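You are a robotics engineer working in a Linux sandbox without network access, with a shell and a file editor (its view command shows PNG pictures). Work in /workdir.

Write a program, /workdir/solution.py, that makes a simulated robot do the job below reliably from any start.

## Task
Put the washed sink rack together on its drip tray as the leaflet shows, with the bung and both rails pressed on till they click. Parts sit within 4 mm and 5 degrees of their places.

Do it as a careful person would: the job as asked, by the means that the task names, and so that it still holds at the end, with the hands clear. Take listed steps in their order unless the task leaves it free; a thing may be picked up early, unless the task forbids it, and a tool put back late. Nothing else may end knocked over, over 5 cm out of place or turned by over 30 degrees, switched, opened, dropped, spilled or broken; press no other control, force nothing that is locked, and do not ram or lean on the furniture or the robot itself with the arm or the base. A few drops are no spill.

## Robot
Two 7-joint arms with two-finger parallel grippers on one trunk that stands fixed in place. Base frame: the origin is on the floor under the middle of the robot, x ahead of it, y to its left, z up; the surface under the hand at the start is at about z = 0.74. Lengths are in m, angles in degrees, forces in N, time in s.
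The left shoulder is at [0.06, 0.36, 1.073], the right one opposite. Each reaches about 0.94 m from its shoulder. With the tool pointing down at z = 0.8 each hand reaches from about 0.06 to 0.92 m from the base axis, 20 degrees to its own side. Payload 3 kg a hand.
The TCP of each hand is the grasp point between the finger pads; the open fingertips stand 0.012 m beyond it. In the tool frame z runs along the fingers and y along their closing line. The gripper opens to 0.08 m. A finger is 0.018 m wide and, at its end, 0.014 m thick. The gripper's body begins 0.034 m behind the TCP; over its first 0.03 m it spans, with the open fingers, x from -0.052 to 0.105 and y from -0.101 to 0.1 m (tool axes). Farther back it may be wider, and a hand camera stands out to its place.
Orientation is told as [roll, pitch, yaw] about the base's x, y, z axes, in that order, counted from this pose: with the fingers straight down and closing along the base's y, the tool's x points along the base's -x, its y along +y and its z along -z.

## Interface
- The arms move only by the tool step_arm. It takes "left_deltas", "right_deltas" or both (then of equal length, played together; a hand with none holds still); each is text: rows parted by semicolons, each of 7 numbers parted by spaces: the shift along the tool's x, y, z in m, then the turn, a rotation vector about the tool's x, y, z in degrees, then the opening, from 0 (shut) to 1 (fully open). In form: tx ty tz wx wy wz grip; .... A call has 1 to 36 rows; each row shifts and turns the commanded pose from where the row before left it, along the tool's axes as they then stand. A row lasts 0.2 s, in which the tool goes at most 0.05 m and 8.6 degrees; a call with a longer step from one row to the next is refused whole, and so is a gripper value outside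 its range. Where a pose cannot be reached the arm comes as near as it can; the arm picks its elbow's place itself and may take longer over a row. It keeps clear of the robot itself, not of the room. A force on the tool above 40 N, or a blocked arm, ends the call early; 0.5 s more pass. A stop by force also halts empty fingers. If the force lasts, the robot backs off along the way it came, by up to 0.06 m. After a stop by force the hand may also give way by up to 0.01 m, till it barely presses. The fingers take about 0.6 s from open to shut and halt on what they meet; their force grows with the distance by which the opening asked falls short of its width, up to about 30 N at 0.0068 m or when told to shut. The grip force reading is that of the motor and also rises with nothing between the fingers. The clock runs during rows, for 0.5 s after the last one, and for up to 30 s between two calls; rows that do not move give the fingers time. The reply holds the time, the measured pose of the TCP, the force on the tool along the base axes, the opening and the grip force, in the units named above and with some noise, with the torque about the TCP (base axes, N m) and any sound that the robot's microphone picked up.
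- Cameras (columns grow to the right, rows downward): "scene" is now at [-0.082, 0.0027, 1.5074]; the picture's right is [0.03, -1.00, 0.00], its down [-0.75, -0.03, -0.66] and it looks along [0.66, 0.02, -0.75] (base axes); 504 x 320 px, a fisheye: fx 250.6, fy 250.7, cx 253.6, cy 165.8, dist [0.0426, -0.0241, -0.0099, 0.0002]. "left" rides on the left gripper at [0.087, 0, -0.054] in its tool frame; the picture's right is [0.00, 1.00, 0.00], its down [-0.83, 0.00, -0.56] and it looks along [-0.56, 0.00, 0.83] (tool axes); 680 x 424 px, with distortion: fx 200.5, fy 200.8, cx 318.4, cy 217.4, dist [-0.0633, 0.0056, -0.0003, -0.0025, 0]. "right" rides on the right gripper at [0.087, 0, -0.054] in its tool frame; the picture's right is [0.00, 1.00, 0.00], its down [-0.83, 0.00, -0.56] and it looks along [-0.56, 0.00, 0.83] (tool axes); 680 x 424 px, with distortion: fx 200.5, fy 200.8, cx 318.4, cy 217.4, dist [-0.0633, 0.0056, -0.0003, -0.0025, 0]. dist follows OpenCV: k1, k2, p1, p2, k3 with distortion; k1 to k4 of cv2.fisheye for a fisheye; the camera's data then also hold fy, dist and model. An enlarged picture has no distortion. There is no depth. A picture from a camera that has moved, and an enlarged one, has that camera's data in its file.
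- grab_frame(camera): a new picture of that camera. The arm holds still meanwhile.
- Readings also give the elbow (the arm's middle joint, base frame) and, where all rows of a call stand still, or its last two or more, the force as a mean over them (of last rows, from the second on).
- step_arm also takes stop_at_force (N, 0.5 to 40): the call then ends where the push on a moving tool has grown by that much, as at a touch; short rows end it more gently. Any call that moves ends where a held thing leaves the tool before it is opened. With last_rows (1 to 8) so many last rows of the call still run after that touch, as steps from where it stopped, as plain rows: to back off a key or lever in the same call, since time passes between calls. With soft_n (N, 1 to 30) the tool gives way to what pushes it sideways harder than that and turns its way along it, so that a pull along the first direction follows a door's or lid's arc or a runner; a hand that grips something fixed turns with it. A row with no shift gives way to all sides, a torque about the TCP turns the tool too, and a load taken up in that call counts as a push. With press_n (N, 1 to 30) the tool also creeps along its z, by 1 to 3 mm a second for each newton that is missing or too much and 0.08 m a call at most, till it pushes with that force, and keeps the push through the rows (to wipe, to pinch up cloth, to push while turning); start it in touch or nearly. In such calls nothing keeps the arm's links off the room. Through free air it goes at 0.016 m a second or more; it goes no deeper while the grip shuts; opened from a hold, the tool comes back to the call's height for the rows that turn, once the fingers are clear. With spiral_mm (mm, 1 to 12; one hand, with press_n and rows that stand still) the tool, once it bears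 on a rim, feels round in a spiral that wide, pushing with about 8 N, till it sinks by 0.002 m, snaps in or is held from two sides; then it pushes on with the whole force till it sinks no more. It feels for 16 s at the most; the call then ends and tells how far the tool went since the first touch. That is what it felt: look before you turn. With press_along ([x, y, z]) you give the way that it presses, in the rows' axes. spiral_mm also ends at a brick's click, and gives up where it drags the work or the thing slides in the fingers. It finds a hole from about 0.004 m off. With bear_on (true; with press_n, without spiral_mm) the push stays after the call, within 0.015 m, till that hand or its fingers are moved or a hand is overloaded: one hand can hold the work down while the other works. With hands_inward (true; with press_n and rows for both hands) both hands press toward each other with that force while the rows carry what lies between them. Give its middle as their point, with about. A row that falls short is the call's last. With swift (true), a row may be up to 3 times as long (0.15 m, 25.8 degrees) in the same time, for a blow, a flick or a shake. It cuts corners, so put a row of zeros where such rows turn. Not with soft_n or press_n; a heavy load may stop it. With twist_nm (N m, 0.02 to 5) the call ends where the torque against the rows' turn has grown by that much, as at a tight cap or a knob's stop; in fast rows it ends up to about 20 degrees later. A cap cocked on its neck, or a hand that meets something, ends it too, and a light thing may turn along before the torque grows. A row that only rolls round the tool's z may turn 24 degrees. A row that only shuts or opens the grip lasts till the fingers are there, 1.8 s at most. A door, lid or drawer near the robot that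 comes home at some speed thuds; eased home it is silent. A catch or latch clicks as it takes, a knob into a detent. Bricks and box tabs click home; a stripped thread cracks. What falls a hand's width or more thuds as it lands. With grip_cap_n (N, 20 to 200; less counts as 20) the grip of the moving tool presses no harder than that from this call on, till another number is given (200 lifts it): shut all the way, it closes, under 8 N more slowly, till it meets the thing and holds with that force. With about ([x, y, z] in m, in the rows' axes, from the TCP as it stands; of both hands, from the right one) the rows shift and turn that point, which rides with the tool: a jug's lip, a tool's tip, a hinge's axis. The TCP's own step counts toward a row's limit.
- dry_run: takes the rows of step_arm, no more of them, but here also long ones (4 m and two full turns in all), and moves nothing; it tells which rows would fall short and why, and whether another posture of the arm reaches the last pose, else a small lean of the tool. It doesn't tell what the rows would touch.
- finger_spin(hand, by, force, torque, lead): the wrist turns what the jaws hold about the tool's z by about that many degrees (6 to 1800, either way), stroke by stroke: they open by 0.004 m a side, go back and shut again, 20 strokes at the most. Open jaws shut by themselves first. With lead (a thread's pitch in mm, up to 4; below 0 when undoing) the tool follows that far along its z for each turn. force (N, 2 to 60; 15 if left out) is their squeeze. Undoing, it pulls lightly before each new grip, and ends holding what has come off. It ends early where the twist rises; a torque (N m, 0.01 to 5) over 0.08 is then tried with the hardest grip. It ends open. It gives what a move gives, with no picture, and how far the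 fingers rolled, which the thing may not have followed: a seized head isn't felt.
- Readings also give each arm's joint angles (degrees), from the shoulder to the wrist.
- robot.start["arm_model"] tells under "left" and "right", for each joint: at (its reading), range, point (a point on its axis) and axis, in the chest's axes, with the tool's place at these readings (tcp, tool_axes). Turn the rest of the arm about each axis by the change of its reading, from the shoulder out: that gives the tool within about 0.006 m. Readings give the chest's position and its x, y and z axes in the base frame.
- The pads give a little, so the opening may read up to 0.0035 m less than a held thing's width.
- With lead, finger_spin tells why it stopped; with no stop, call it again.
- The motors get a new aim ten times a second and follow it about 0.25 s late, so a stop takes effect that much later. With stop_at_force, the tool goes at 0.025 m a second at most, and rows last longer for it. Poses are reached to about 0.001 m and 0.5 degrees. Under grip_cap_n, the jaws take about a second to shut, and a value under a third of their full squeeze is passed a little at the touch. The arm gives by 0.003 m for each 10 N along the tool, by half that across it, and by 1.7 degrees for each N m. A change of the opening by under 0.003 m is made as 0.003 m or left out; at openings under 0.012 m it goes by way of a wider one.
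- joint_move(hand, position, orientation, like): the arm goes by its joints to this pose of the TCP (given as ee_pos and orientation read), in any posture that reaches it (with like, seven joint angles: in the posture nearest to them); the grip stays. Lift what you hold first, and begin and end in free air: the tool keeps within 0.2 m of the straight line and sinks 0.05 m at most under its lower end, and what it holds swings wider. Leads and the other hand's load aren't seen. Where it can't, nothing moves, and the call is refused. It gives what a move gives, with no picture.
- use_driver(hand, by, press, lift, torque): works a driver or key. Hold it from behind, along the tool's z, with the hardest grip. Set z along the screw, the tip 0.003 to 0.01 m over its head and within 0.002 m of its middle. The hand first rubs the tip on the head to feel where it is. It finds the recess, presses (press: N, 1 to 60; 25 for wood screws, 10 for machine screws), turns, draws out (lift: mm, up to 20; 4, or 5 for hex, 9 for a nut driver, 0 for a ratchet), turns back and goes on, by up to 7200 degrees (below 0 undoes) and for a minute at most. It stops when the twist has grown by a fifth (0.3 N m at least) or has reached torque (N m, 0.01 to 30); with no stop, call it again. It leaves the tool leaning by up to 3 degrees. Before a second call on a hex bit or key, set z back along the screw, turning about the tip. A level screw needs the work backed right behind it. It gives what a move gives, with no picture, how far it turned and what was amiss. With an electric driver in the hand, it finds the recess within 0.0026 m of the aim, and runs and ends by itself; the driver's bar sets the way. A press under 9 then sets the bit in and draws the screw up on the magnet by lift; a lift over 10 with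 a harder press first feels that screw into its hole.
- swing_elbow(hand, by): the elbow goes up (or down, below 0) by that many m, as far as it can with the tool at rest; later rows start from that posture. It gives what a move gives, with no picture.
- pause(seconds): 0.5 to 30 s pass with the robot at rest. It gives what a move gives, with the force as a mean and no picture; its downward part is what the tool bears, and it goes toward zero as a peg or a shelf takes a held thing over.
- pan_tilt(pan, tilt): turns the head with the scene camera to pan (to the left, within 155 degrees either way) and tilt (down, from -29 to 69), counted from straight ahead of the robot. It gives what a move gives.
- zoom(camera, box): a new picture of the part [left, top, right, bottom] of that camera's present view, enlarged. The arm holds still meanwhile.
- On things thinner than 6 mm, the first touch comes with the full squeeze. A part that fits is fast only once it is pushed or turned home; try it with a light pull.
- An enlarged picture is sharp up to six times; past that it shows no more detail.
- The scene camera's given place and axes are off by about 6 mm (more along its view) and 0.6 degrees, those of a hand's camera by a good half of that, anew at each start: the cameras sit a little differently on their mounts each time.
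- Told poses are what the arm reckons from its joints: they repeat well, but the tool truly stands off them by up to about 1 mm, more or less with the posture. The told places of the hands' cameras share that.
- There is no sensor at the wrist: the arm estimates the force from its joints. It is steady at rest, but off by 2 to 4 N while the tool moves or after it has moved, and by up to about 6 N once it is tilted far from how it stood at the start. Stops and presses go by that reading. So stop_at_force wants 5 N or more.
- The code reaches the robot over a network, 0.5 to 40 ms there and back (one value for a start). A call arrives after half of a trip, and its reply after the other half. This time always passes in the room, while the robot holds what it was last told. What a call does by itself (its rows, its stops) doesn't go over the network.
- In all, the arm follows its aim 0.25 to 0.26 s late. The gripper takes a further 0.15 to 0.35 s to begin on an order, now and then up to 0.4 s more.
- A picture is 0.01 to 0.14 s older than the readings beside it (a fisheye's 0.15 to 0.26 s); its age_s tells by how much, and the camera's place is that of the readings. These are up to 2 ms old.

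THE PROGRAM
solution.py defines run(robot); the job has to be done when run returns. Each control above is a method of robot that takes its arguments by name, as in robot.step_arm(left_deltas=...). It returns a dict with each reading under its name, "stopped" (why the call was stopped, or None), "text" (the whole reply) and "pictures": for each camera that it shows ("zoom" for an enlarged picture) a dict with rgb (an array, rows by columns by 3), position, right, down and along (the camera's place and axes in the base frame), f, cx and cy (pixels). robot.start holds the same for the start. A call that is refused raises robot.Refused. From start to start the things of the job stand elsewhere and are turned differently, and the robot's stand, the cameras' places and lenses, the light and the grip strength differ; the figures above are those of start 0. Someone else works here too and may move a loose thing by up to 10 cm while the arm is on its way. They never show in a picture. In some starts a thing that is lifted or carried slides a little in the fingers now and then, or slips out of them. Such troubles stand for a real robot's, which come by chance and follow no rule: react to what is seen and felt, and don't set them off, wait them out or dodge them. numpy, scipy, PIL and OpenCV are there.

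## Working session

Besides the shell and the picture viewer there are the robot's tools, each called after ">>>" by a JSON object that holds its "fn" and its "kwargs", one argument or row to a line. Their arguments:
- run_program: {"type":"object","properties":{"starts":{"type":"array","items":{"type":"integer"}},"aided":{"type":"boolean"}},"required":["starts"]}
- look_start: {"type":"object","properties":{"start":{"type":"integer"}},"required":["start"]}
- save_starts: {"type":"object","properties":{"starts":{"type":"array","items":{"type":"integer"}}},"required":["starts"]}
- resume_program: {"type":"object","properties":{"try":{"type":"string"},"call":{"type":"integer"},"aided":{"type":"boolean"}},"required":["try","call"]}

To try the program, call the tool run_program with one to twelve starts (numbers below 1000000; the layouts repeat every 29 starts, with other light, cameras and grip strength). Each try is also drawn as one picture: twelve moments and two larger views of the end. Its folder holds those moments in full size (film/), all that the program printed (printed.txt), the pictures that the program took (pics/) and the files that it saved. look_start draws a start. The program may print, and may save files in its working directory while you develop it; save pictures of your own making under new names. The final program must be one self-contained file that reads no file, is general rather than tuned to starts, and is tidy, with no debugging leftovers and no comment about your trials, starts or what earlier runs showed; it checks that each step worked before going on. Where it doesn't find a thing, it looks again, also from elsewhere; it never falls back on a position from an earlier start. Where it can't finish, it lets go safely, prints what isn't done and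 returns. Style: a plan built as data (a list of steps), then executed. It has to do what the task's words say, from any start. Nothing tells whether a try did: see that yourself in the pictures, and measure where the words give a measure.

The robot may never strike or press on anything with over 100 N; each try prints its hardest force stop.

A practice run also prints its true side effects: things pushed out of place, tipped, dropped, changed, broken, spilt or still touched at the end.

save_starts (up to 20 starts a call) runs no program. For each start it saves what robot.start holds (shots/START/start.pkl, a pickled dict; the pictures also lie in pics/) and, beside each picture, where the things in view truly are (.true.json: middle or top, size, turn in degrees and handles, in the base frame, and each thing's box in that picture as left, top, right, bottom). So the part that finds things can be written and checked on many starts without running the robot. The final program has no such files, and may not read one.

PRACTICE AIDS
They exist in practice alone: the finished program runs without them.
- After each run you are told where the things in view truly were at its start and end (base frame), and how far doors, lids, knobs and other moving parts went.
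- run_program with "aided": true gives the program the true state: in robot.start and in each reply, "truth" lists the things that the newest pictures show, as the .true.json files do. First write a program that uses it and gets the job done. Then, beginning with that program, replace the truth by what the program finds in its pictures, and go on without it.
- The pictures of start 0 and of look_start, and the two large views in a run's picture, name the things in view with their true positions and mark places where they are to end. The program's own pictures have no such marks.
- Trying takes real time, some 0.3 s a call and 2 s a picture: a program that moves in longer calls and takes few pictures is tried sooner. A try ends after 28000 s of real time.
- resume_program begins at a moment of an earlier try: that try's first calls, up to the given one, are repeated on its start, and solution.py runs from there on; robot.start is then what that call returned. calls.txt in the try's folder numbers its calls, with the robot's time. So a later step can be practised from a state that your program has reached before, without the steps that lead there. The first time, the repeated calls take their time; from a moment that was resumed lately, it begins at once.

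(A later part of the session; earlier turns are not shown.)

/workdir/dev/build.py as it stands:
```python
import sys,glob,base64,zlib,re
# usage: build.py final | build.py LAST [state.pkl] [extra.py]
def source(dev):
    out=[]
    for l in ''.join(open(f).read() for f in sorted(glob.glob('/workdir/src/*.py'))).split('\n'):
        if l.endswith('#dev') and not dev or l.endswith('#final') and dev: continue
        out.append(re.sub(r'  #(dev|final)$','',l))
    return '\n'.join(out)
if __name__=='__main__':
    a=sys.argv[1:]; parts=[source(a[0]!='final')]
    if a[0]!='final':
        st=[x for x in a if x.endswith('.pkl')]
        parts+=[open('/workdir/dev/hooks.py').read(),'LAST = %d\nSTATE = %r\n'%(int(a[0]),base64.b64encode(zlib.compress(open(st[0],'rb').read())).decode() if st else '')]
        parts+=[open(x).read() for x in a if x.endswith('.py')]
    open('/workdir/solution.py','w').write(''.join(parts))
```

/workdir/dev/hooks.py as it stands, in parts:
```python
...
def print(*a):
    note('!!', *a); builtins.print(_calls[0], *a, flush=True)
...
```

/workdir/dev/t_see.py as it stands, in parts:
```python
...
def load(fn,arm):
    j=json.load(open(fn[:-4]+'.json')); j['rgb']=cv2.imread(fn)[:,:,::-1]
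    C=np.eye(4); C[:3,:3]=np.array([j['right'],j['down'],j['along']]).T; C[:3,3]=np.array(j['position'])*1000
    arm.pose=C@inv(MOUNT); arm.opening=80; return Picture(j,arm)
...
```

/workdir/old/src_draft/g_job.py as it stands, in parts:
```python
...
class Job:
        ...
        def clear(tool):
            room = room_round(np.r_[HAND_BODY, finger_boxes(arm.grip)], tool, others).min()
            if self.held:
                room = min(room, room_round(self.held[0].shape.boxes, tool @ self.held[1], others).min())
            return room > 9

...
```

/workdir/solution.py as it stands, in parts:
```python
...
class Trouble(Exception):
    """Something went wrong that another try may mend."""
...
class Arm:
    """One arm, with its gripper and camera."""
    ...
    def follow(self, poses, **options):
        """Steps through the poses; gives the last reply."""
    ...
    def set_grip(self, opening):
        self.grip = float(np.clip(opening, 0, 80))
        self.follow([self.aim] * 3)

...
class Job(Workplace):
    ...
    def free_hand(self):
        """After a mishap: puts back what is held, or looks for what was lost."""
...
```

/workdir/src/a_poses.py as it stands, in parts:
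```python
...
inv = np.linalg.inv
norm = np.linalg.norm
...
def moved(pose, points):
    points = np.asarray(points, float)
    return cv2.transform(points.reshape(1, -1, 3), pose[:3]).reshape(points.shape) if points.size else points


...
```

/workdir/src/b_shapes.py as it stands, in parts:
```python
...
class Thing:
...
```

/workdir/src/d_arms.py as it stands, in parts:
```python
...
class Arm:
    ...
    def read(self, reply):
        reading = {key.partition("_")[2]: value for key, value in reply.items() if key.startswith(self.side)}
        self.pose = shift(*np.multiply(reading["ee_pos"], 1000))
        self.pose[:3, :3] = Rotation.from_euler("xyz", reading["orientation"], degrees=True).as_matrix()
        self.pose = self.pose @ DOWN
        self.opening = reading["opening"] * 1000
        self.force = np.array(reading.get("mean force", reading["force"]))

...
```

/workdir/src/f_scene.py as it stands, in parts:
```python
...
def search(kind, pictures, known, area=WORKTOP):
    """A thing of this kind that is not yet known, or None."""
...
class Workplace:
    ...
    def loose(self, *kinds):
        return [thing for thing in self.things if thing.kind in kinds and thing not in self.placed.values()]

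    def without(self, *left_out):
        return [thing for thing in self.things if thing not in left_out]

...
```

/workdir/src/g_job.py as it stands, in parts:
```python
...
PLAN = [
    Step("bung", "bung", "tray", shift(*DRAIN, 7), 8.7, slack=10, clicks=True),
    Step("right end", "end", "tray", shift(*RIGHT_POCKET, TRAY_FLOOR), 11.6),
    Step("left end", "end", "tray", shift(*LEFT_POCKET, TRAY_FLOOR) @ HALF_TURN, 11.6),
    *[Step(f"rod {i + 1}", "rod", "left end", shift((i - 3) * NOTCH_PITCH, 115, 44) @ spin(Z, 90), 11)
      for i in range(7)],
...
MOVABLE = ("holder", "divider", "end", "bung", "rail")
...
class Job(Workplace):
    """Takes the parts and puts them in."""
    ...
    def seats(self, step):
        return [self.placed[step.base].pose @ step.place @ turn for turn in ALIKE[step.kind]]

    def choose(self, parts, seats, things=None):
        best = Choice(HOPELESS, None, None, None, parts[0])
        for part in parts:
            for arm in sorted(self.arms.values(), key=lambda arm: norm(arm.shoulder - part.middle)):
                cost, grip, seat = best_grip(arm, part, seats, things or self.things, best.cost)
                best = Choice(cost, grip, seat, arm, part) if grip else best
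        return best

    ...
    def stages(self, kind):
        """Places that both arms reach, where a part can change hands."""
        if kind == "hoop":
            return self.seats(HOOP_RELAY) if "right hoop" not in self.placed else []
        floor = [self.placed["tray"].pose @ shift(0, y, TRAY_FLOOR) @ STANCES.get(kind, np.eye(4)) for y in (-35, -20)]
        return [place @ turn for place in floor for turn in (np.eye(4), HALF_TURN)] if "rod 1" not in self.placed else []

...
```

```bash
cd /workdir; cat > dev/t_fallplan.py <<'E'
exec(open('/workdir/dev/off.py').read())
class R: start=pickle.load(open('/workdir/shots/0/start.pkl','rb'))
for fn in sorted(glob.glob('/tmp/fallen_*.pkl')):
    if sys.argv[1:] and not any(re.search(a,fn) for a in sys.argv[1:]): continue
    kind,pose,known=pickle.load(open(fn,'rb')); job=Job(R); part=Thing(kind,pose)
    job.things=[Thing(*k) for k in known]+[part]; tray=job.things[0]; job.placed={'tray':tray}
    i=int(fn[-6:-4]); step=PLAN[i]
    if step.kind!=kind: print(fn,'other kind'); continue
    virt={'tray':tray}
    for s in PLAN:
        virt[s.name]=Thing(s.kind,virt[s.base].pose@s.place)
        m=[t for t in job.things if t.kind==s.kind and t is not part and norm(t.middle-virt[s.name].middle)<6]
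        if m: job.placed[s.name]=m[0]
    if step.base not in job.placed: job.placed[step.base]=virt[step.base]; job.things.append(virt[step.base])
    t0=time.time(); c=job.choose([part],job.seats(step)); un=job.without(*[t for t in job.loose(*MOVABLE) if t is not part])
    c2=job.choose([part],job.seats(step),un); c3=job.choose([part],job.stages(kind),un) if job.stages(kind) else None
    loc=moved(inv(tray.pose),part.middle)
    print(kind,fn[12:-4],'at',loc.round(),'up',pose[2,:3].round(1),'cost %.1f unhindered %.1f stage %s'%(c.cost,c2.cost,c3 and round(c3.cost,1)),c.arm and c.arm.side,'%.1fs'%(time.time()-t0),flush=True)
E
python3 dev/t_fallplan.py | sort
```

```text
/tmp/fallen_028_start8_00.pkl other kind
bung 028_start0_00 at [ -56. -138.   29.] up [-0.8  0.1  0.6] cost 4.0 unhindered 3.7 stage 3.4 right 3.8s
bung 028_start10_00 at [ -63. -201.   13.] up [ 1.  -0.1  0. ] cost 25.0 unhindered 25.0 stage 25.0 None 10.2s
bung 028_start1_00 at [  -6. -340.   13.] up [-0.  0. -1.] cost 25.0 unhindered 25.0 stage 25.0 None 0.0s
bung 028_start7_00 at [-106. -328.   12.] up [-0.   0.1  1. ] cost 25.0 unhindered 0.2 stage 2.0 None 4.4s
bung 029_start11_00 at [ -88. -116.   18.] up [-1.  -0.2  0. ] cost 25.0 unhindered 25.0 stage 25.0 None 0.6s
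bung 029_start14_00 at [-205. -214.   12.] up [-0.1 -0.   1. ] cost 0.2 unhindered 0.2 stage 0.1 right 2.5s
bung 029_start16_00 at [ -61. -150.   29.] up [ 0.  -0.1  1. ] cost 0.2 unhindered 0.2 stage 0.1 right 4.3s
bung 029_start18_00 at [ -25. -137.   17.] up [-0.  0. -1.] cost 25.0 unhindered 25.0 stage 25.0 None 0.0s
bung 029_start3_00 at [-166. -223.   13.] up [-0.1  0.   1. ] cost 0.2 unhindered 0.2 stage 0.1 right 3.2s
bung 029_start9_00 at [-101. -217.   13.] up [-0.1 -0.1  1. ] cost 0.2 unhindered 0.2 stage 0.1 right 3.1s
divider 028_start10_15 at [ -19. -161.   35.] up [0.5 0.8 0. ] cost 25.0 unhindered 25.0 stage 25.0 None 0.1s
end 028_start10_02 at [  16. -277.   29.] up [-0. -0.  1.] cost 10.2 unhindered 10.1 stage 2.2 left 2.9s
end 028_start8_01 at [  -1. -101.   28.] up [0. 1. 0.] cost 25.0 unhindered 25.0 stage 25.0 None 8.7s
end 028_start8_02 at [   9. -191.   30.] up [0. 0. 1.] cost 4.9 unhindered 4.9 stage 2.1 left 3.3s
holder 028_start1_14 at [ -57. -285.   44.] up [-0. -0.  1.] cost 1.4 unhindered 1.4 stage None right 0.1s
hoop 028_start4_12 at [  -7. -142.   23.] up [ 0.  -0.9 -0.5] cost 25.0 unhindered 25.0 stage 25.0 None 5.9s
hoop 028_start4_13 at [  20. -129.   14.] up [-0.1  1.   0.1] cost 25.0 unhindered 25.0 stage 25.0 None 5.8s
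hoop 028_start7_12 at [   5. -131.   13.] up [-0.2  1.  -0. ] cost 25.0 unhindered 25.0 stage 25.0 None 4.7s
hoop 028_start7_13 at [   5. -131.   14.] up [-0.1  1.  -0. ] cost 25.0 unhindered 25.0 stage 25.0 None 2.2s
hoop 029_start11_13 at [  13. -126.   15.] up [ 0.  -1.   0.2] cost 25.0 unhindered 25.0 stage 25.0 None 3.9s
hoop 029_start14_13 at [21.  2.  7.] up [-0. -1.  0.] cost 25.0 unhindered 25.0 stage 25.0 None 0.8s
hoop 029_start18_13 at [  85. -286.    5.] up [0.  1.  0.1] cost 25.0 unhindered 25.0 stage 25.0 None 1.9s
hoop 029_start3_13 at [ 213. -292.    2.] up [ 0.  1. -0.] cost 25.0 unhindered 25.0 stage 25.0 None 0.4s
rail 028_start10_11 at [-84. -45.  22.] up [-0.1  0.1  1. ] cost 4.8 unhindered 4.8 stage 8.2 left 22.6s
rail 028_start1_10 at [-219.  -82.    7.] up [ 0. -0.  1.] cost 0.6 unhindered 0.6 stage None left 0.1s
rail 028_start1_11 at [-158.   75.   12.] up [ 0. -1.  0.] cost 25.0 unhindered 25.0 stage None None 2.5s
rod 028_start0_03 at [53. 93. 42.] up [ 0.3 -0.   1. ] cost 1.4 unhindered 1.4 stage 10.0 left 2.7s
rod 028_start0_05 at [-90. 296.  24.] up [-0. -0.  1.] cost 3.2 unhindered 3.2 stage 18.1 left 4.2s
rod 028_start1_04 at [-28. 343.  19.] up [-0. -0.  1.] cost 2.2 unhindered 2.2 stage None left 3.9s
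rod 028_start1_06 at [-25. 343.  19.] up [ 0. -0.  1.] cost 1.9 unhindered 1.9 stage None left 4.3s
rod 028_start1_08 at [  3. 124.  48.] up [ 0.3 -0.   0.9] cost 5.1 unhindered 5.1 stage None left 2.2s
rod 029_start11_05 at [18. 63. 39.] up [0.3 0.  1. ] cost 0.1 unhindered 0.1 stage 10.0 left 2.4s
rod 029_start14_05 at [ 6. 95. 42.] up [0.3 0.  1. ] cost 1.9 unhindered 1.9 stage 10.6 left 2.3s
rod 029_start16_05 at [-86. 293.  24.] up [-0.  0.  1.] cost 2.6 unhindered 2.6 stage 17.6 left 4.0s
rod 029_start18_05 at [-140.  366.   20.] up [ 0. -0.  1.] cost 1.7 unhindered 1.7 stage 10.6 left 4.9s
rod 029_start3_05 at [-87. 325.  18.] up [-0. -0.  1.] cost 2.1 unhindered 2.1 stage 13.2 left 5.8s
rod 029_start9_05 at [-64. 313.  21.] up [-0.1 -0.   1. ] cost 4.8 unhindered 4.8 stage 13.3 left 4.5s
```

```bash
cd /workdir; grep -H '!!' runs/0{18,19,20,21,22,23,24,25,26,27}_*/notes.txt 2>/dev/null | grep -v 'real ' | cut -c1-170 | grep -v -e Traceback | head -50; echo; grep -H -e SAGGED -e LOST runs/0{18,19,20,21,22,23,24,25,26,27}_*/notes.txt | cut -c1-120
```

```text
runs/018_start0/notes.txt:287 !! right rail: the right rail does not go in
runs/018_start0/notes.txt:336 !! right rail: the right rail does not go in
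runs/018_start0/notes.txt:385 !! right rail: the right rail does not go in
runs/018_start0/notes.txt:434 !! right rail: the right rail does not go in
runs/018_start0/notes.txt:530 !! left hoop: the hoop relay does not go in
runs/018_start0/notes.txt:579 !! left hoop: the hoop relay does not go in
runs/018_start0/notes.txt:635 !! left hoop: the hoop relay does not go in
runs/018_start0/notes.txt:641 !! left hoop: the right arm does not get where it should
runs/018_start0/notes.txt:648 !! left hoop: the right arm does not get where it should
runs/020_start0/notes.txt:280 !! left hoop: the hoop does not sit in its place
runs/020_start2/notes.txt:294 !! right hoop: the right arm does not get where it should
runs/020_start2/notes.txt:300 !! right hoop: the right arm does not get where it should
runs/020_start3/notes.txt:147 !! rod 4: the left arm was stopped: stopped in row 6 (left hand): the held thing left the tool; the commanded pose is now the measured one
runs/020_start3/notes.txt:153 !! rod 4: no hand can get at the rod
runs/020_start3/notes.txt:154 !! rod 4: no hand can get at the rod
runs/020_start3/notes.txt:155 !! rod 4: no hand can get at the rod
runs/020_start3/notes.txt:156 !! rod 4: no hand can get at the rod
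runs/022_start3/notes.txt:114 !! rod 1: the left arm was stopped: stopped in row 7 (left hand): the held thing left the tool; the commanded pose is now the measured one
runs/022_start5/notes.txt:362 !! left hoop: the hoop is not in the fingers
runs/022_start5/notes.txt:372 !! left hoop: no hand can get at the hoop
runs/022_start5/notes.txt:377 !! left hoop: no hand can get at the hoop
runs/022_start5/notes.txt:382 !! left hoop: no hand can get at the hoop
runs/022_start5/notes.txt:387 !! left hoop: no hand can get at the hoop
runs/023_start5/notes.txt:315 !! slot [ 0. 20.  4.]
runs/023_start5/notes.txt:329 !! 10 -4 0 0 lean -0.11 open 5.5 before 0.92 after 0.39 free 0.83 [-2.7 -4.2 11.8 -0.4 -0.8 -0.5] hoop roll -5.2 [-0.3  0.5 -3.1]
runs/023_start5/notes.txt:342 !! -10 -4 0 0 lean -3.36 open 5.5 before 0.78 after 0.39 free 0.83 [-0.2  6.8  0.8 -0.4  0.   0.3] hoop roll 7.0 [-0.5 -0.2 -3.8]
runs/023_start5/notes.txt:345 !! spiral [0.8 3.5 3.5]
runs/023_start5/notes.txt:355 !! 0 -4 0 0 lean -3.15 open 5.3 before 0.71 after 0.78 free 0.89 [ 0.3  0.1  0.8 -0.2  0.1 -0.2] hoop roll -0.1 [-0.7  0.5 -2.7]
runs/023_start5/notes.txt:368 !! 10 3 0 0 lean 0.14 open 5.1 before 0.92 after 0.27 free 0.66 [-5.5 -4.8 -0.   0.4 -1.9 -0.1] hoop roll -6.0 [ 0.1  0.5 -3.5]
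runs/023_start5/notes.txt:379 !! 0 -4 1.5 0 lean -3.52 open 5.3 before 0.89 after 0.78 free 0.89 [ 0.  -0.1  0.7 -0.   0.2  0.1] hoop roll -0.6 [ 0.1 -0.5 -1.7]
runs/023_start5/notes.txt:392 !! 0 -4 3 0 lean -0.07 open 5.5 before 0.85 after 0.79 free 0.84 [ 0.1  0.4  0.5 -0.3 -0.  -0.1] hoop roll 1.1 [-0.2 -0.4 -2.7]
runs/023_start5/notes.txt:405 !! 0 -4 -1.5 0 lean 0.04 open 5.3 before 0.92 after 0.82 free 0.89 [ 0.   0.   0.8 -0.1 -0.1  0.1] hoop roll 0.5 [ 0.6  0.6 -2.9]
runs/023_start5/notes.txt:418 !! 0 -4 -3 0 lean 0.26 open 5.3 before 0.86 after 0.79 free 0.86 [-0.  -0.9  0.8 -0.2  0.  -0.3] hoop roll -1.0 [ 0.7  0.  -1.9]
runs/023_start5/notes.txt:431 !! 0 -4 0 1.5 lean 0.21 open 5.3 before 0.90 after 0.74 free 0.88 [ 0.4  0.1  0.9  0.1 -0.1  1. ] hoop roll 0.6 [-0.   0.1 -2.9]
runs/023_start5/notes.txt:443 !! 0 -4 0 -1.5 lean 0.06 open 5.3 before 0.87 after 0.63 free 0.87 [-0.7 -0.4  0.9 -0.  -0.2 -1.5] hoop roll -1.1 [ 0.   1.1 -1.5]
runs/023_start5/notes.txt:455 !! 10 -4 -1.5 0 lean -0.02 open 5.5 before 0.89 after 0.29 free 0.77 [-3.4 -6.5  6.7 -0.1 -1.1 -0.4] hoop roll -6.7 [ 0.1  0.8 -2.4]
runs/023_start5/notes.txt:468 !! -10 -4 -1.5 0 lean -3.7 open 0.0 before 0.86 after 0.79 free 0.88 [ 0.1 -0.4  0.6 -0.3  0.1  0.4] hoop roll 0.8 [-0.6  1.5 -2.4]
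runs/023_start5/notes.txt:481 !! 0 -4 4.5 0 lean -3.8 open 5.5 before 0.83 after 0.83 free 0.91 [ 0.2  0.5  0.7 -0.2  0.1 -0.1] hoop roll 1.1 [-0.4 -0.2 -2.8]
runs/023_start5/notes.txt:494 !! 0 -4 -4.5 0 lean -0.0 open 5.5 before 0.93 after 0.85 free 0.94 [-0.4 -0.4  0.8  0.1  0.2  0.1] hoop roll 4.1 [ 0.3  0.6 -1.6]
runs/023_start5/notes.txt:497 !! spiral [-4.5  2.4 -2.6]
runs/024_start13/notes.txt:78 !! left end: the left arm was stopped: stopped in row 36 (left hand): the held thing left the tool; the commanded pose is now the measured o
runs/024_start5/notes.txt:220 !! rod 3: the rod 3 does not go in
runs/024_start5/notes.txt:236 !! rod 3: the hand met something on its way to the rod
runs/024_start5/notes.txt:342 !! rod 5: the rod 5 does not go in
runs/024_start5/notes.txt:498 !! left hoop: the hoop does not lie in the fingers as it should
runs/027_start41/notes.txt:55 !! right end: the right arm was stopped: stopped in row 13 (right hand): the held thing left the tool; the commanded pose is now the measure
runs/027_start46/notes.txt:313 !! left hoop: the right arm does not get where it should

runs/018_start0/notes.txt:215 LOST rail [545.9 203.5 740. ]
runs/018_start0/notes.txt:587 LOST block [ 939.1 -262.8  740. ]
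runs/018_start8/notes.txt:220 LOST rail [607.5 -41.8 740. ]
runs/020_start3/notes.txt:149 LOST rod [781.  421.8 759. ]
runs/022_start3/notes.txt:116 LOST rod [704.5 399.8 759. ]
runs/022_start4/notes.txt:252 LOST rail [560.4 220.1 740. ]
runs/022_start5/notes.txt:39 LOST bung [ 613.1 -188.7  740. ]
runs/022_start5/notes.txt:364 LOST hoop [764.4  22.6 744. ]
runs/022_start5/notes.txt:368 LOST hoop [835.7 -35.7 751.5]
runs/022_start5/notes.txt:373 LOST hoop [956.6   2.9 787.5]
runs/022_start5/notes.txt:378 LOST hoop [1007.6  -77.8  745.9]
runs/022_start5/notes.txt:383 LOST hoop [1008.7  -77.7  744.2]
runs/022_start7/notes.txt:364 LOST holder [ 729.1 -258.   740. ]
runs/024_start13/notes.txt:80 LOST end [777.8 220.5 740. ]
runs/024_start14/notes.txt:293 LOST rail [588.4  14.7 740. ]
runs/024_start5/notes.txt:171 SAGGED 17.35
runs/024_start5/notes.txt:296 SAGGED 14.57
runs/024_start5/notes.txt:317 SAGGED 2.59
runs/024_start5/notes.txt:508 LOST divider [ 647.  -361.1  740. ]
runs/025_start5/notes.txt:313 LOST divider [ 646.6 -361.4  740. ]
runs/026_start30/notes.txt:272 LOST rail [612.6 264.6 740. ]
runs/027_start41/notes.txt:57 LOST holder [ 649.1 -429.9  740. ]
runs/027_start45/notes.txt:364 LOST holder [ 607.9 -246.6  740. ]grep: runs/019_*/notes.txt: No such file or directory
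```

```bash
cd /workdir; cat > dev/x_droptest.py <<'E'

# ---- drops on purpose, to try the recovery
import random
_armed, _job = [], []
_glide = Arm.glide
def _drop_glide(arm, poses):
    job = _job[0]
    if _armed and job.load and job.load.part.kind == _armed[0][0] and norm((poses[-1] - arm.aim)[:2, 3]) > 40:
        k = max(2, int(_armed.pop()[1] * len(poses)))
        arm.follow(poses[:k]); arm.grip = job.load.grip.width + 6
        arm.follow((poses[k:k + 1] or poses[-1:]) * 4); arm.set_grip(0)
        raise Trouble('let fall on purpose')
    _glide(arm, poses)
Arm.glide = _drop_glide
_do = Job.do
def _drop_do(job, step):
    _job[:] = [job]; _armed.clear()
    if step.name in DROPS: _armed.append((step.kind, random.Random(int(job.things[0].pose[0, 3] * 7) + len(job.placed) + SALT).uniform(0.0, 0.9)))
    try: _do(job, step)
    except Trouble as t:
        if step.kind == 'end': raise
        print('GIVEN UP', t); _armed.clear()
        if job.load: job.free_hand()
        if job.begun in job.things and job.begun not in job.placed.values(): job.placed['stray %d' % len(job.placed)] = job.begun
Job.do = _drop_do
E
echo "DROPS, SALT = {'rod 1', 'rod 3', 'rod 5', 'rod 7'}, 0" > /tmp/d.py; python3 dev/build.py 10 dev/x_droptest.py /tmp/d.py; python3 -m py_compile solution.py; cat dev/sumry.py
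```

```text
import sys,re,numpy as np
for r in sys.argv[1:]:
    print(r); cur=''; L=open(r+'/notes.txt').read().split('\n'); prev=''
    for l in L:
        if ' == ' in l: cur=l.split('==')[1].strip()
        m=re.search(r'in hand \[(.*)\] (.*)',l)
        if m:
            v=[float(x) for x in m[1].split()]
            if max(map(abs,v))>1.6 or float(m[2].split()[0])<0.6: print('  ',cur,'|',l.strip())
        m=re.search(r'after \[(.*)\] (.*)',l)
        if m:
            v=[float(x) for x in m[1].split()]
            if max(map(abs,v))>2 or float(m[2].split()[0])<0.55: print('  ',cur,'|',l.strip())
        m=re.search(r'before take \[(.*)\] (.*)',l)
        if m:
            v=[float(x) for x in m[1].split()]
            if max(map(abs,v))>2.5 or float(m[2].split()[0])<0.55: print('  ',cur,'|',l.strip())
        if re.search('LOST|!!|SPIRAL|RETRY|SAGGED|FINGERTIPS|make room|STOPPED',l) and 'it sank' not in l: print('  ',cur,'|',l.strip()[:130], ('<- '+prev.strip()[:40]) if 'SPIRAL' in l else '')
        if ' down ' in l: prev=l
```

>>> {"fn": "run_program", "kwargs": {
  "starts": [0,1,3,8,11,14],
  "aided": true
}}

```text
start 0: the program ran to its end; ended at 0 s after 0 calls; force stops 0; side effects: none; picture: runs/030_start0/film.png
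truly, at the start (base frame, m): rack end middle [0.783, -0.142, 0.77], turned -88.0 degrees; rack end middle [0.785, -0.186, 0.77], turned 90.0 degrees; rack rod middle [0.691, 0.464, 0.759], turned 166.0 degrees; rack rod middle [0.722, 0.456, 0.759], turned 166.0 degrees; rack rod middle [0.753, 0.448, 0.759], turned 166.0 degrees; rack rod middle [0.784, 0.44, 0.759], turned 166.0 degrees; rack rod middle [0.815, 0.432, 0.759], turned 166.0 degrees; rack rod middle [0.846, 0.424, 0.759], turned 166.0 degrees; rack rod middle [0.877, 0.416, 0.759], turned 166.0 degrees; plate hoop middle [0.936, -0.243, 0.778], turned -83.0 degrees; plate hoop middle [0.941, -0.283, 0.778], turned -83.0 degrees; chopstick holder middle [0.743, -0.258, 0.785], turned -93.0 degrees; cross divider middle [0.717, -0.366, 0.792], turned -99.0 degrees; drain bung middle [0.589, -0.198, 0.752], turned -76.0 degrees; clamp rail middle [0.546, 0.204, 0.747], turned -3.0 degrees; clamp rail middle [0.608, 0.033, 0.747], turned 9.0 degrees
truly, at the end (base frame, m): rack end middle [0.783, -0.142, 0.77], turned -88.0 degrees; rack end middle [0.785, -0.186, 0.77], turned 90.0 degrees; rack rod middle [0.691, 0.464, 0.759], turned 166.0 degrees; rack rod middle [0.722, 0.456, 0.759], turned 166.0 degrees; rack rod middle [0.753, 0.448, 0.759], turned 166.0 degrees; rack rod middle [0.784, 0.44, 0.759], turned 166.0 degrees; rack rod middle [0.815, 0.432, 0.759], turned 166.0 degrees; rack rod middle [0.846, 0.424, 0.759], turned 166.0 degrees; rack rod middle [0.877, 0.416, 0.759], turned 166.0 degrees; plate hoop middle [0.936, -0.243, 0.778], turned -83.0 degrees; plate hoop middle [0.941, -0.283, 0.778], turned -83.0 degrees; chopstick holder middle [0.743, -0.258, 0.785], turned -93.0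 degrees; cross divider middle [0.717, -0.366, 0.792], turned -99.0 degrees; drain bung middle [0.589, -0.198, 0.752], turned -76.0 degrees; clamp rail middle [0.546, 0.204, 0.747], turned -3.0 degrees; clamp rail middle [0.608, 0.033, 0.747], turned 9.0 degrees
0 line 1288, in use
    self.park(self.arms["left" if arm.side == "right" else "right"])
    ~~~~~~~~~^^^^^^^^^^^^^^^^^^^^^^^^^^^^^^^^^^^^^^^^^^^^^^^^^^^^^^^
  File "solution.py", line 1283, in park
    self.travel(arm, tool_pose((480, 470 * arm.sign, 1020), 0))
    ~~~~~~~~~~~^^^^^^^^^^^^^^^^^^^^^^^^^^^^^^^^^^^^^^^^^^^^^^^^
  File "solution.py", line 1280, in travel
    arm.go(start, end, target, pace=25 if self.load else 40)
    ~~~~~~^^^^^^^^^^^^^^^^^^^^^^^^^^^^^^^^^^^^^^^^^^^^^^^^^^
  File "solution.py", line 926, in go
    self.glide(poses[1:])
    ~~~~~~~~~~^^^^^^^^^^^
  File "solution.py", line 1886, in _drop_glide
    job = _job[0]
          ~~~~^^^
IndexError: list index out of range

0 real 0 placed -1

start 1: the program ran to its end; ended at 0 s after 0 calls; force stops 0; side effects: none; picture: runs/030_start1/film.png
truly, at the start (base frame, m): rack end middle [0.819, -0.124, 0.77], turned -83.0 degrees; rack end middle [0.777, -0.189, 0.77], turned 94.0 degrees; rack rod middle [0.715, 0.458, 0.759], turned -176.0 degrees; rack rod middle [0.746, 0.46, 0.759], turned -176.0 degrees; rack rod middle [0.778, 0.463, 0.759], turned -176.0 degrees; rack rod middle [0.81, 0.465, 0.759], turned -176.0 degrees; rack rod middle [0.842, 0.467, 0.759], turned -176.0 degrees; rack rod middle [0.874, 0.47, 0.759], turned -176.0 degrees; rack rod middle [0.906, 0.472, 0.759], turned -176.0 degrees; plate hoop middle [0.841, -0.303, 0.778], turned -87.0 degrees; plate hoop middle [0.843, -0.343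, 0.778], turned -87.0 degrees; chopstick holder middle [0.593, -0.251, 0.785], turned -113.0 degrees; cross divider middle [0.585, -0.34, 0.792], turned -66.0 degrees; drain bung middle [0.711, -0.242, 0.752], turned -98.0 degrees; clamp rail middle [0.613, 0.265, 0.747], turned 0.0 degrees; clamp rail middle [0.557, 0.019, 0.747], turned -10.0 degrees
truly, at the end (base frame, m): rack end middle [0.819, -0.124, 0.77], turned -83.0 degrees; rack end middle [0.777, -0.189, 0.77], turned 94.0 degrees; rack rod middle [0.715, 0.458, 0.759], turned -176.0 degrees; rack rod middle [0.746, 0.46, 0.759], turned -176.0 degrees; rack rod middle [0.778, 0.463, 0.759], turned -176.0 degrees; rack rod middle [0.81, 0.465, 0.759], turned -176.0 degrees; rack rod middle [0.842, 0.467, 0.759], turned -176.0 degrees; rack rod middle [0.874, 0.47, 0.759], turned -176.0 degrees; rack rod middle [0.906, 0.472, 0.759], turned -176.0 degrees; plate hoop middle [0.841, -0.303, 0.778], turned -87.0 degrees; plate hoop middle [0.843, -0.343, 0.778], turned -87.0 degrees; chopstick holder middle [0.593, -0.251, 0.785], turned -113.0 degrees; cross divider middle [0.585, -0.34, 0.792], turned -66.0 degrees; drain bung middle [0.711, -0.242, 0.752], turned -98.0 degrees; clamp rail middle [0.613, 0.265, 0.747], turned 0.0 degrees; clamp rail middle [0.557, 0.019, 0.747], turned -10.0 degrees
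0 line 1288, in use
    self.park(self.arms["left" if arm.side == "right" else "right"])
    ~~~~~~~~~^^^^^^^^^^^^^^^^^^^^^^^^^^^^^^^^^^^^^^^^^^^^^^^^^^^^^^^
  File "solution.py", line 1283, in park
    self.travel(arm, tool_pose((480, 470 * arm.sign, 1020), 0))
    ~~~~~~~~~~~^^^^^^^^^^^^^^^^^^^^^^^^^^^^^^^^^^^^^^^^^^^^^^^^
  File "solution.py", line 1280, in travel
    arm.go(start, end, target, pace=25 if self.load else 40)
    ~~~~~~^^^^^^^^^^^^^^^^^^^^^^^^^^^^^^^^^^^^^^^^^^^^^^^^^^
  File "solution.py", line 926, in go
    self.glide(poses[1:])
    ~~~~~~~~~~^^^^^^^^^^^
  File "solution.py", line 1886, in _drop_glide
    job = _job[0]
          ~~~~^^^
IndexError: list index out of range

0 real 0 placed -1

start 3: the program ran to its end; ended at 0 s after 0 calls; force stops 0; side effects: none; picture: runs/030_start3/film.png
truly, at the start (base frame, m): rack end middle [0.763, -0.118, 0.77], turned -80.0 degrees; rack end middle [0.773, -0.19, 0.77], turned 93.0 degrees; rack rod middle [0.686, 0.433, 0.759], turned 174.0 degrees; rack rod middle [0.718, 0.429, 0.759], turned 174.0 degrees; rack rod middle [0.75, 0.426, 0.759], turned 174.0 degrees; rack rod middle [0.782, 0.423, 0.759], turned 174.0 degrees; rack rod middle [0.814, 0.419, 0.759], turned 174.0 degrees; rack rod middle [0.845, 0.416, 0.759], turned 174.0 degrees; rack rod middle [0.877, 0.413, 0.759], turned 174.0 degrees; plate hoop middle [0.93, -0.276, 0.778], turned -90.0 degrees; plate hoop middle [0.931, -0.316, 0.778], turned -90.0 degrees; chopstick holder middle [0.822, -0.263, 0.785], turned -96.0 degrees; cross divider middle [0.645, -0.33, 0.792], turned -94.0 degrees; drain bung middle [0.548, -0.169, 0.752], turned -116.0 degrees; clamp rail middle [0.586, 0.214,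 0.747], turned 2.0 degrees; clamp rail middle [0.607, -0.002, 0.747], turned -15.0 degrees
truly, at the end (base frame, m): rack end middle [0.763, -0.118, 0.77], turned -80.0 degrees; rack end middle [0.773, -0.19, 0.77], turned 93.0 degrees; rack rod middle [0.686, 0.433, 0.759], turned 174.0 degrees; rack rod middle [0.718, 0.429, 0.759], turned 174.0 degrees; rack rod middle [0.75, 0.426, 0.759], turned 174.0 degrees; rack rod middle [0.782, 0.423, 0.759], turned 174.0 degrees; rack rod middle [0.814, 0.419, 0.759], turned 174.0 degrees; rack rod middle [0.845, 0.416, 0.759], turned 174.0 degrees; rack rod middle [0.877, 0.413, 0.759], turned 174.0 degrees; plate hoop middle [0.93, -0.276, 0.778], turned -90.0 degrees; plate hoop middle [0.931, -0.316, 0.778], turned -90.0 degrees; chopstick holder middle [0.822, -0.263, 0.785], turned -96.0 degrees; cross divider middle [0.645, -0.33, 0.792], turned -94.0 degrees; drain bung middle [0.548, -0.169, 0.752], turned -116.0 degrees; clamp rail middle [0.586, 0.214, 0.747], turned 2.0 degrees; clamp rail middle [0.607, -0.002, 0.747], turned -15.0 degrees
0 line 1288, in use
    self.park(self.arms["left" if arm.side == "right" else "right"])
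    ~~~~~~~~~^^^^^^^^^^^^^^^^^^^^^^^^^^^^^^^^^^^^^^^^^^^^^^^^^^^^^^^
  File "solution.py", line 1283, in park
    self.travel(arm, tool_pose((480, 470 * arm.sign, 1020), 0))
    ~~~~~~~~~~~^^^^^^^^^^^^^^^^^^^^^^^^^^^^^^^^^^^^^^^^^^^^^^^^
  File "solution.py", line 1280, in travel
    arm.go(start, end, target, pace=25 if self.load else 40)
    ~~~~~~^^^^^^^^^^^^^^^^^^^^^^^^^^^^^^^^^^^^^^^^^^^^^^^^^^
  File "solution.py", line 926, in go
    self.glide(poses[1:])
    ~~~~~~~~~~^^^^^^^^^^^
  File "solution.py", line 1886, in _drop_glide
    job = _job[0]
          ~~~~^^^
IndexError: list index out of range

0 real 0 placed -1

start 8: the program ran to its end; ended at 0 s after 0 calls; force stops 0; side effects: none; picture: runs/030_start8/film.png
truly, at the start (base frame, m): rack end middle [0.796, -0.135, 0.77], turned -92.0 degrees; rack end middle [0.793, -0.199, 0.77], turned 90.0 degrees; rack rod middle [0.734, 0.446, 0.759], turned -178.0 degrees; rack rod middle [0.766, 0.447, 0.759], turned -178.0 degrees; rack rod middle [0.798, 0.448, 0.759], turned -178.0 degrees; rack rod middle [0.83, 0.449, 0.759], turned -178.0 degrees; rack rod middle [0.862, 0.45, 0.759], turned -178.0 degrees; rack rod middle [0.894, 0.45, 0.759], turned -178.0 degrees; rack rod middle [0.926, 0.451, 0.759], turned -178.0 degrees; plate hoop middle [0.833, -0.271, 0.778], turned -112.0 degrees; plate hoop middle [0.818, -0.308, 0.778], turned -112.0 degrees; chopstick holder middle [0.608, -0.246, 0.785], turned -106.0 degrees; cross divider middle [0.61, -0.331, 0.792], turned -74.0 degrees; drain bung middle [0.696, -0.243, 0.752], turned -102.0 degrees; clamp rail middle [0.592, 0.201, 0.747], turned 1.0 degrees; clamp rail middle [0.606, -0.041, 0.747], turned -6.0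 degrees
truly, at the end (base frame, m): rack end middle [0.796, -0.135, 0.77], turned -92.0 degrees; rack end middle [0.793, -0.199, 0.77], turned 90.0 degrees; rack rod middle [0.734, 0.446, 0.759], turned -178.0 degrees; rack rod middle [0.766, 0.447, 0.759], turned -178.0 degrees; rack rod middle [0.798, 0.448, 0.759], turned -178.0 degrees; rack rod middle [0.83, 0.449, 0.759], turned -178.0 degrees; rack rod middle [0.862, 0.45, 0.759], turned -178.0 degrees; rack rod middle [0.894, 0.45, 0.759], turned -178.0 degrees; rack rod middle [0.926, 0.451, 0.759], turned -178.0 degrees; plate hoop middle [0.833, -0.271, 0.778], turned -112.0 degrees; plate hoop middle [0.818, -0.308, 0.778], turned -112.0 degrees; chopstick holder middle [0.608, -0.246, 0.785], turned -106.0 degrees; cross divider middle [0.61, -0.331, 0.792], turned -74.0 degrees; drain bung middle [0.696, -0.243, 0.752], turned -102.0 degrees; clamp rail middle [0.592, 0.201, 0.747], turned 1.0 degrees; clamp rail middle [0.606, -0.041, 0.747], turned -6.0 degrees
0 line 1288, in use
    self.park(self.arms["left" if arm.side == "right" else "right"])
    ~~~~~~~~~^^^^^^^^^^^^^^^^^^^^^^^^^^^^^^^^^^^^^^^^^^^^^^^^^^^^^^^
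  File "solution.py", line 1283, in park
    self.travel(arm, tool_pose((480, 470 * arm.sign, 1020), 0))
    ~~~~~~~~~~~^^^^^^^^^^^^^^^^^^^^^^^^^^^^^^^^^^^^^^^^^^^^^^^^
  File "solution.py", line 1280, in travel
    arm.go(start, end, target, pace=25 if self.load else 40)
    ~~~~~~^^^^^^^^^^^^^^^^^^^^^^^^^^^^^^^^^^^^^^^^^^^^^^^^^^
  File "solution.py", line 926, in go
    self.glide(poses[1:])
    ~~~~~~~~~~^^^^^^^^^^^
  File "solution.py", line 1886, in _drop_glide
    job = _job[0]
          ~~~~^^^
IndexError: list index out of range

0 real 0 placed -1

start 11: the program ran to its end; ended at 0 s after 0 calls; force stops 0; side effects: none; picture: runs/030_start11/film.png
truly, at the start (base frame, m): rack end middle [0.844, -0.145, 0.77], turned -90.0 degrees; rack end middle [0.758, -0.198, 0.77], turned 93.0 degrees; rack rod middle [0.688, 0.475, 0.759], turned 177.0 degrees; rack rod middle [0.72, 0.473, 0.759], turned 177.0 degrees; rack rod middle [0.752, 0.471, 0.759], turned 177.0 degrees; rack rod middle [0.784, 0.469, 0.759], turned 177.0 degrees; rack rod middle [0.816, 0.467, 0.759], turned 177.0 degrees; rack rod middle [0.848, 0.466, 0.759], turned 177.0 degrees; rack rod middle [0.88, 0.464, 0.759], turned 177.0 degrees; plate hoop middle [0.839, -0.293, 0.778], turned -81.0 degrees; plate hoop middle [0.845, -0.333, 0.778], turned -81.0 degrees; chopstick holder middle [0.668, -0.262, 0.785], turned -87.0 degrees; cross divider middle [0.71, -0.333, 0.792], turned -86.0 degrees; drain bung middle [0.55, -0.147, 0.752], turned -97.0 degrees; clamp rail middle [0.582, 0.253, 0.747], turned -16.0 degrees; clamp rail middle [0.595, -0.005, 0.747], turned -5.0 degrees
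truly, at the end (base frame, m): rack end middle [0.844, -0.145, 0.77], turned -90.0 degrees; rack end middle [0.758, -0.198, 0.77], turned 93.0 degrees; rack rod middle [0.688, 0.475, 0.759], turned 177.0 degrees; rack rod middle [0.72, 0.473, 0.759], turned 177.0 degrees; rack rod middle [0.752, 0.471, 0.759], turned 177.0 degrees; rack rod middle [0.784, 0.469, 0.759], turned 177.0 degrees; rack rod middle [0.816, 0.467, 0.759], turned 177.0 degrees; rack rod middle [0.848, 0.466, 0.759], turned 177.0 degrees; rack rod middle [0.88, 0.464, 0.759], turned 177.0 degrees; plate hoop middle [0.839, -0.293, 0.778], turned -81.0 degrees; plate hoop middle [0.845, -0.333, 0.778], turned -81.0 degrees; chopstick holder middle [0.668, -0.262, 0.785], turned -87.0 degrees; cross divider middle [0.71, -0.333, 0.792], turned -86.0 degrees; drain bung middle [0.55, -0.147, 0.752], turned -97.0 degrees; clamp rail middle [0.582, 0.253, 0.747], turned -16.0 degrees; clamp rail middle [0.595, -0.005, 0.747], turned -5.0 degrees
0 line 1288, in use
    self.park(self.arms["left" if arm.side == "right" else "right"])
    ~~~~~~~~~^^^^^^^^^^^^^^^^^^^^^^^^^^^^^^^^^^^^^^^^^^^^^^^^^^^^^^^
  File "solution.py", line 1283, in park
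    self.travel(arm, tool_pose((480, 470 * arm.sign, 1020), 0))
    ~~~~~~~~~~~^^^^^^^^^^^^^^^^^^^^^^^^^^^^^^^^^^^^^^^^^^^^^^^^
  File "solution.py", line 1280, in travel
    arm.go(start, end, target, pace=25 if self.load else 40)
    ~~~~~~^^^^^^^^^^^^^^^^^^^^^^^^^^^^^^^^^^^^^^^^^^^^^^^^^^
  File "solution.py", line 926, in go
    self.glide(poses[1:])
    ~~~~~~~~~~^^^^^^^^^^^
  File "solution.py", line 1886, in _drop_glide
    job = _job[0]
          ~~~~^^^
IndexError: list index out of range

0 real 0 placed -1

start 14: the program ran to its end; ended at 0 s after 0 calls; force stops 0; side effects: none; picture: runs/030_start14/film.png
truly, at the start (base frame, m): rack end middle [0.796, -0.123, 0.77], turned -91.0 degrees; rack end middle [0.802, -0.198, 0.77], turned 92.0 degrees; rack rod middle [0.683, 0.431, 0.759], turned 180.0 degrees; rack rod middle [0.715, 0.431, 0.759], turned 180.0 degrees; rack rod middle [0.747, 0.43, 0.759], turned 180.0 degrees; rack rod middle [0.779, 0.43, 0.759], turned 180.0 degrees; rack rod middle [0.811, 0.43, 0.759], turned 180.0 degrees; rack rod middle [0.843, 0.43, 0.759], turned 180.0 degrees; rack rod middle [0.875, 0.43, 0.759], turned 180.0 degrees; plate hoop middle [0.93, -0.283, 0.778], turned -118.0 degrees; plate hoop middle [0.911, -0.318, 0.778], turned -118.0 degrees; chopstick holder middle [0.79, -0.302, 0.785], turned -114.0 degrees; cross divider middle [0.653, -0.316, 0.792], turned -77.0 degrees; drain bung middle [0.604, -0.116, 0.752], turned -88.0 degrees; clamp rail middle [0.58, 0.257, 0.747], turned 7.0 degrees; clamp rail middle [0.588, 0.015, 0.747], turned -8.0 degrees
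truly, at the end (base frame, m): rack end middle [0.796, -0.123, 0.77], turned -91.0 degrees; rack end middle [0.802, -0.198, 0.77], turned 92.0 degrees; rack rod middle [0.683, 0.431, 0.759], turned 180.0 degrees; rack rod middle [0.715, 0.431, 0.759], turned 180.0 degrees; rack rod middle [0.747, 0.43, 0.759], turned 180.0 degrees; rack rod middle [0.779, 0.43, 0.759], turned 180.0 degrees; rack rod middle [0.811, 0.43, 0.759], turned 180.0 degrees; rack rod middle [0.843, 0.43, 0.759], turned 180.0 degrees; rack rod middle [0.875, 0.43, 0.759], turned 180.0 degrees; plate hoop middle [0.93, -0.283, 0.778], turned -118.0 degrees; plate hoop middle [0.911, -0.318, 0.778], turned -118.0 degrees; chopstick holder middle [0.79, -0.302, 0.785], turned -114.0 degrees; cross divider middle [0.653, -0.316, 0.792], turned -77.0 degrees; drain bung middle [0.604, -0.116, 0.752], turned -88.0 degrees; clamp rail middle [0.58, 0.257, 0.747], turned 7.0 degrees; clamp rail middle [0.588, 0.015, 0.747], turned -8.0 degrees
0 line 1288, in use
    self.park(self.arms["left" if arm.side == "right" else "right"])
    ~~~~~~~~~^^^^^^^^^^^^^^^^^^^^^^^^^^^^^^^^^^^^^^^^^^^^^^^^^^^^^^^
  File "solution.py", line 1283, in park
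    self.travel(arm, tool_pose((480, 470 * arm.sign, 1020), 0))
    ~~~~~~~~~~~^^^^^^^^^^^^^^^^^^^^^^^^^^^^^^^^^^^^^^^^^^^^^^^^
  File "solution.py", line 1280, in travel
    arm.go(start, end, target, pace=25 if self.load else 40)
    ~~~~~~^^^^^^^^^^^^^^^^^^^^^^^^^^^^^^^^^^^^^^^^^^^^^^^^^^
  File "solution.py", line 926, in go
    self.glide(poses[1:])
    ~~~~~~~~~~^^^^^^^^^^^
  File "solution.py", line 1886, in _drop_glide
    job = _job[0]
          ~~~~^^^
IndexError: list index out of range

0 real 0 placed -1
```

```bash
cd /workdir; sed -i 's/^    job = _job\[0\]$/    job = _job[0] if _job else None/' dev/x_droptest.py; python3 dev/build.py 10 dev/x_droptest.py /tmp/d.py; python3 -m py_compile solution.py; rm -rf runs/030_*
```

```text
(no output)
```

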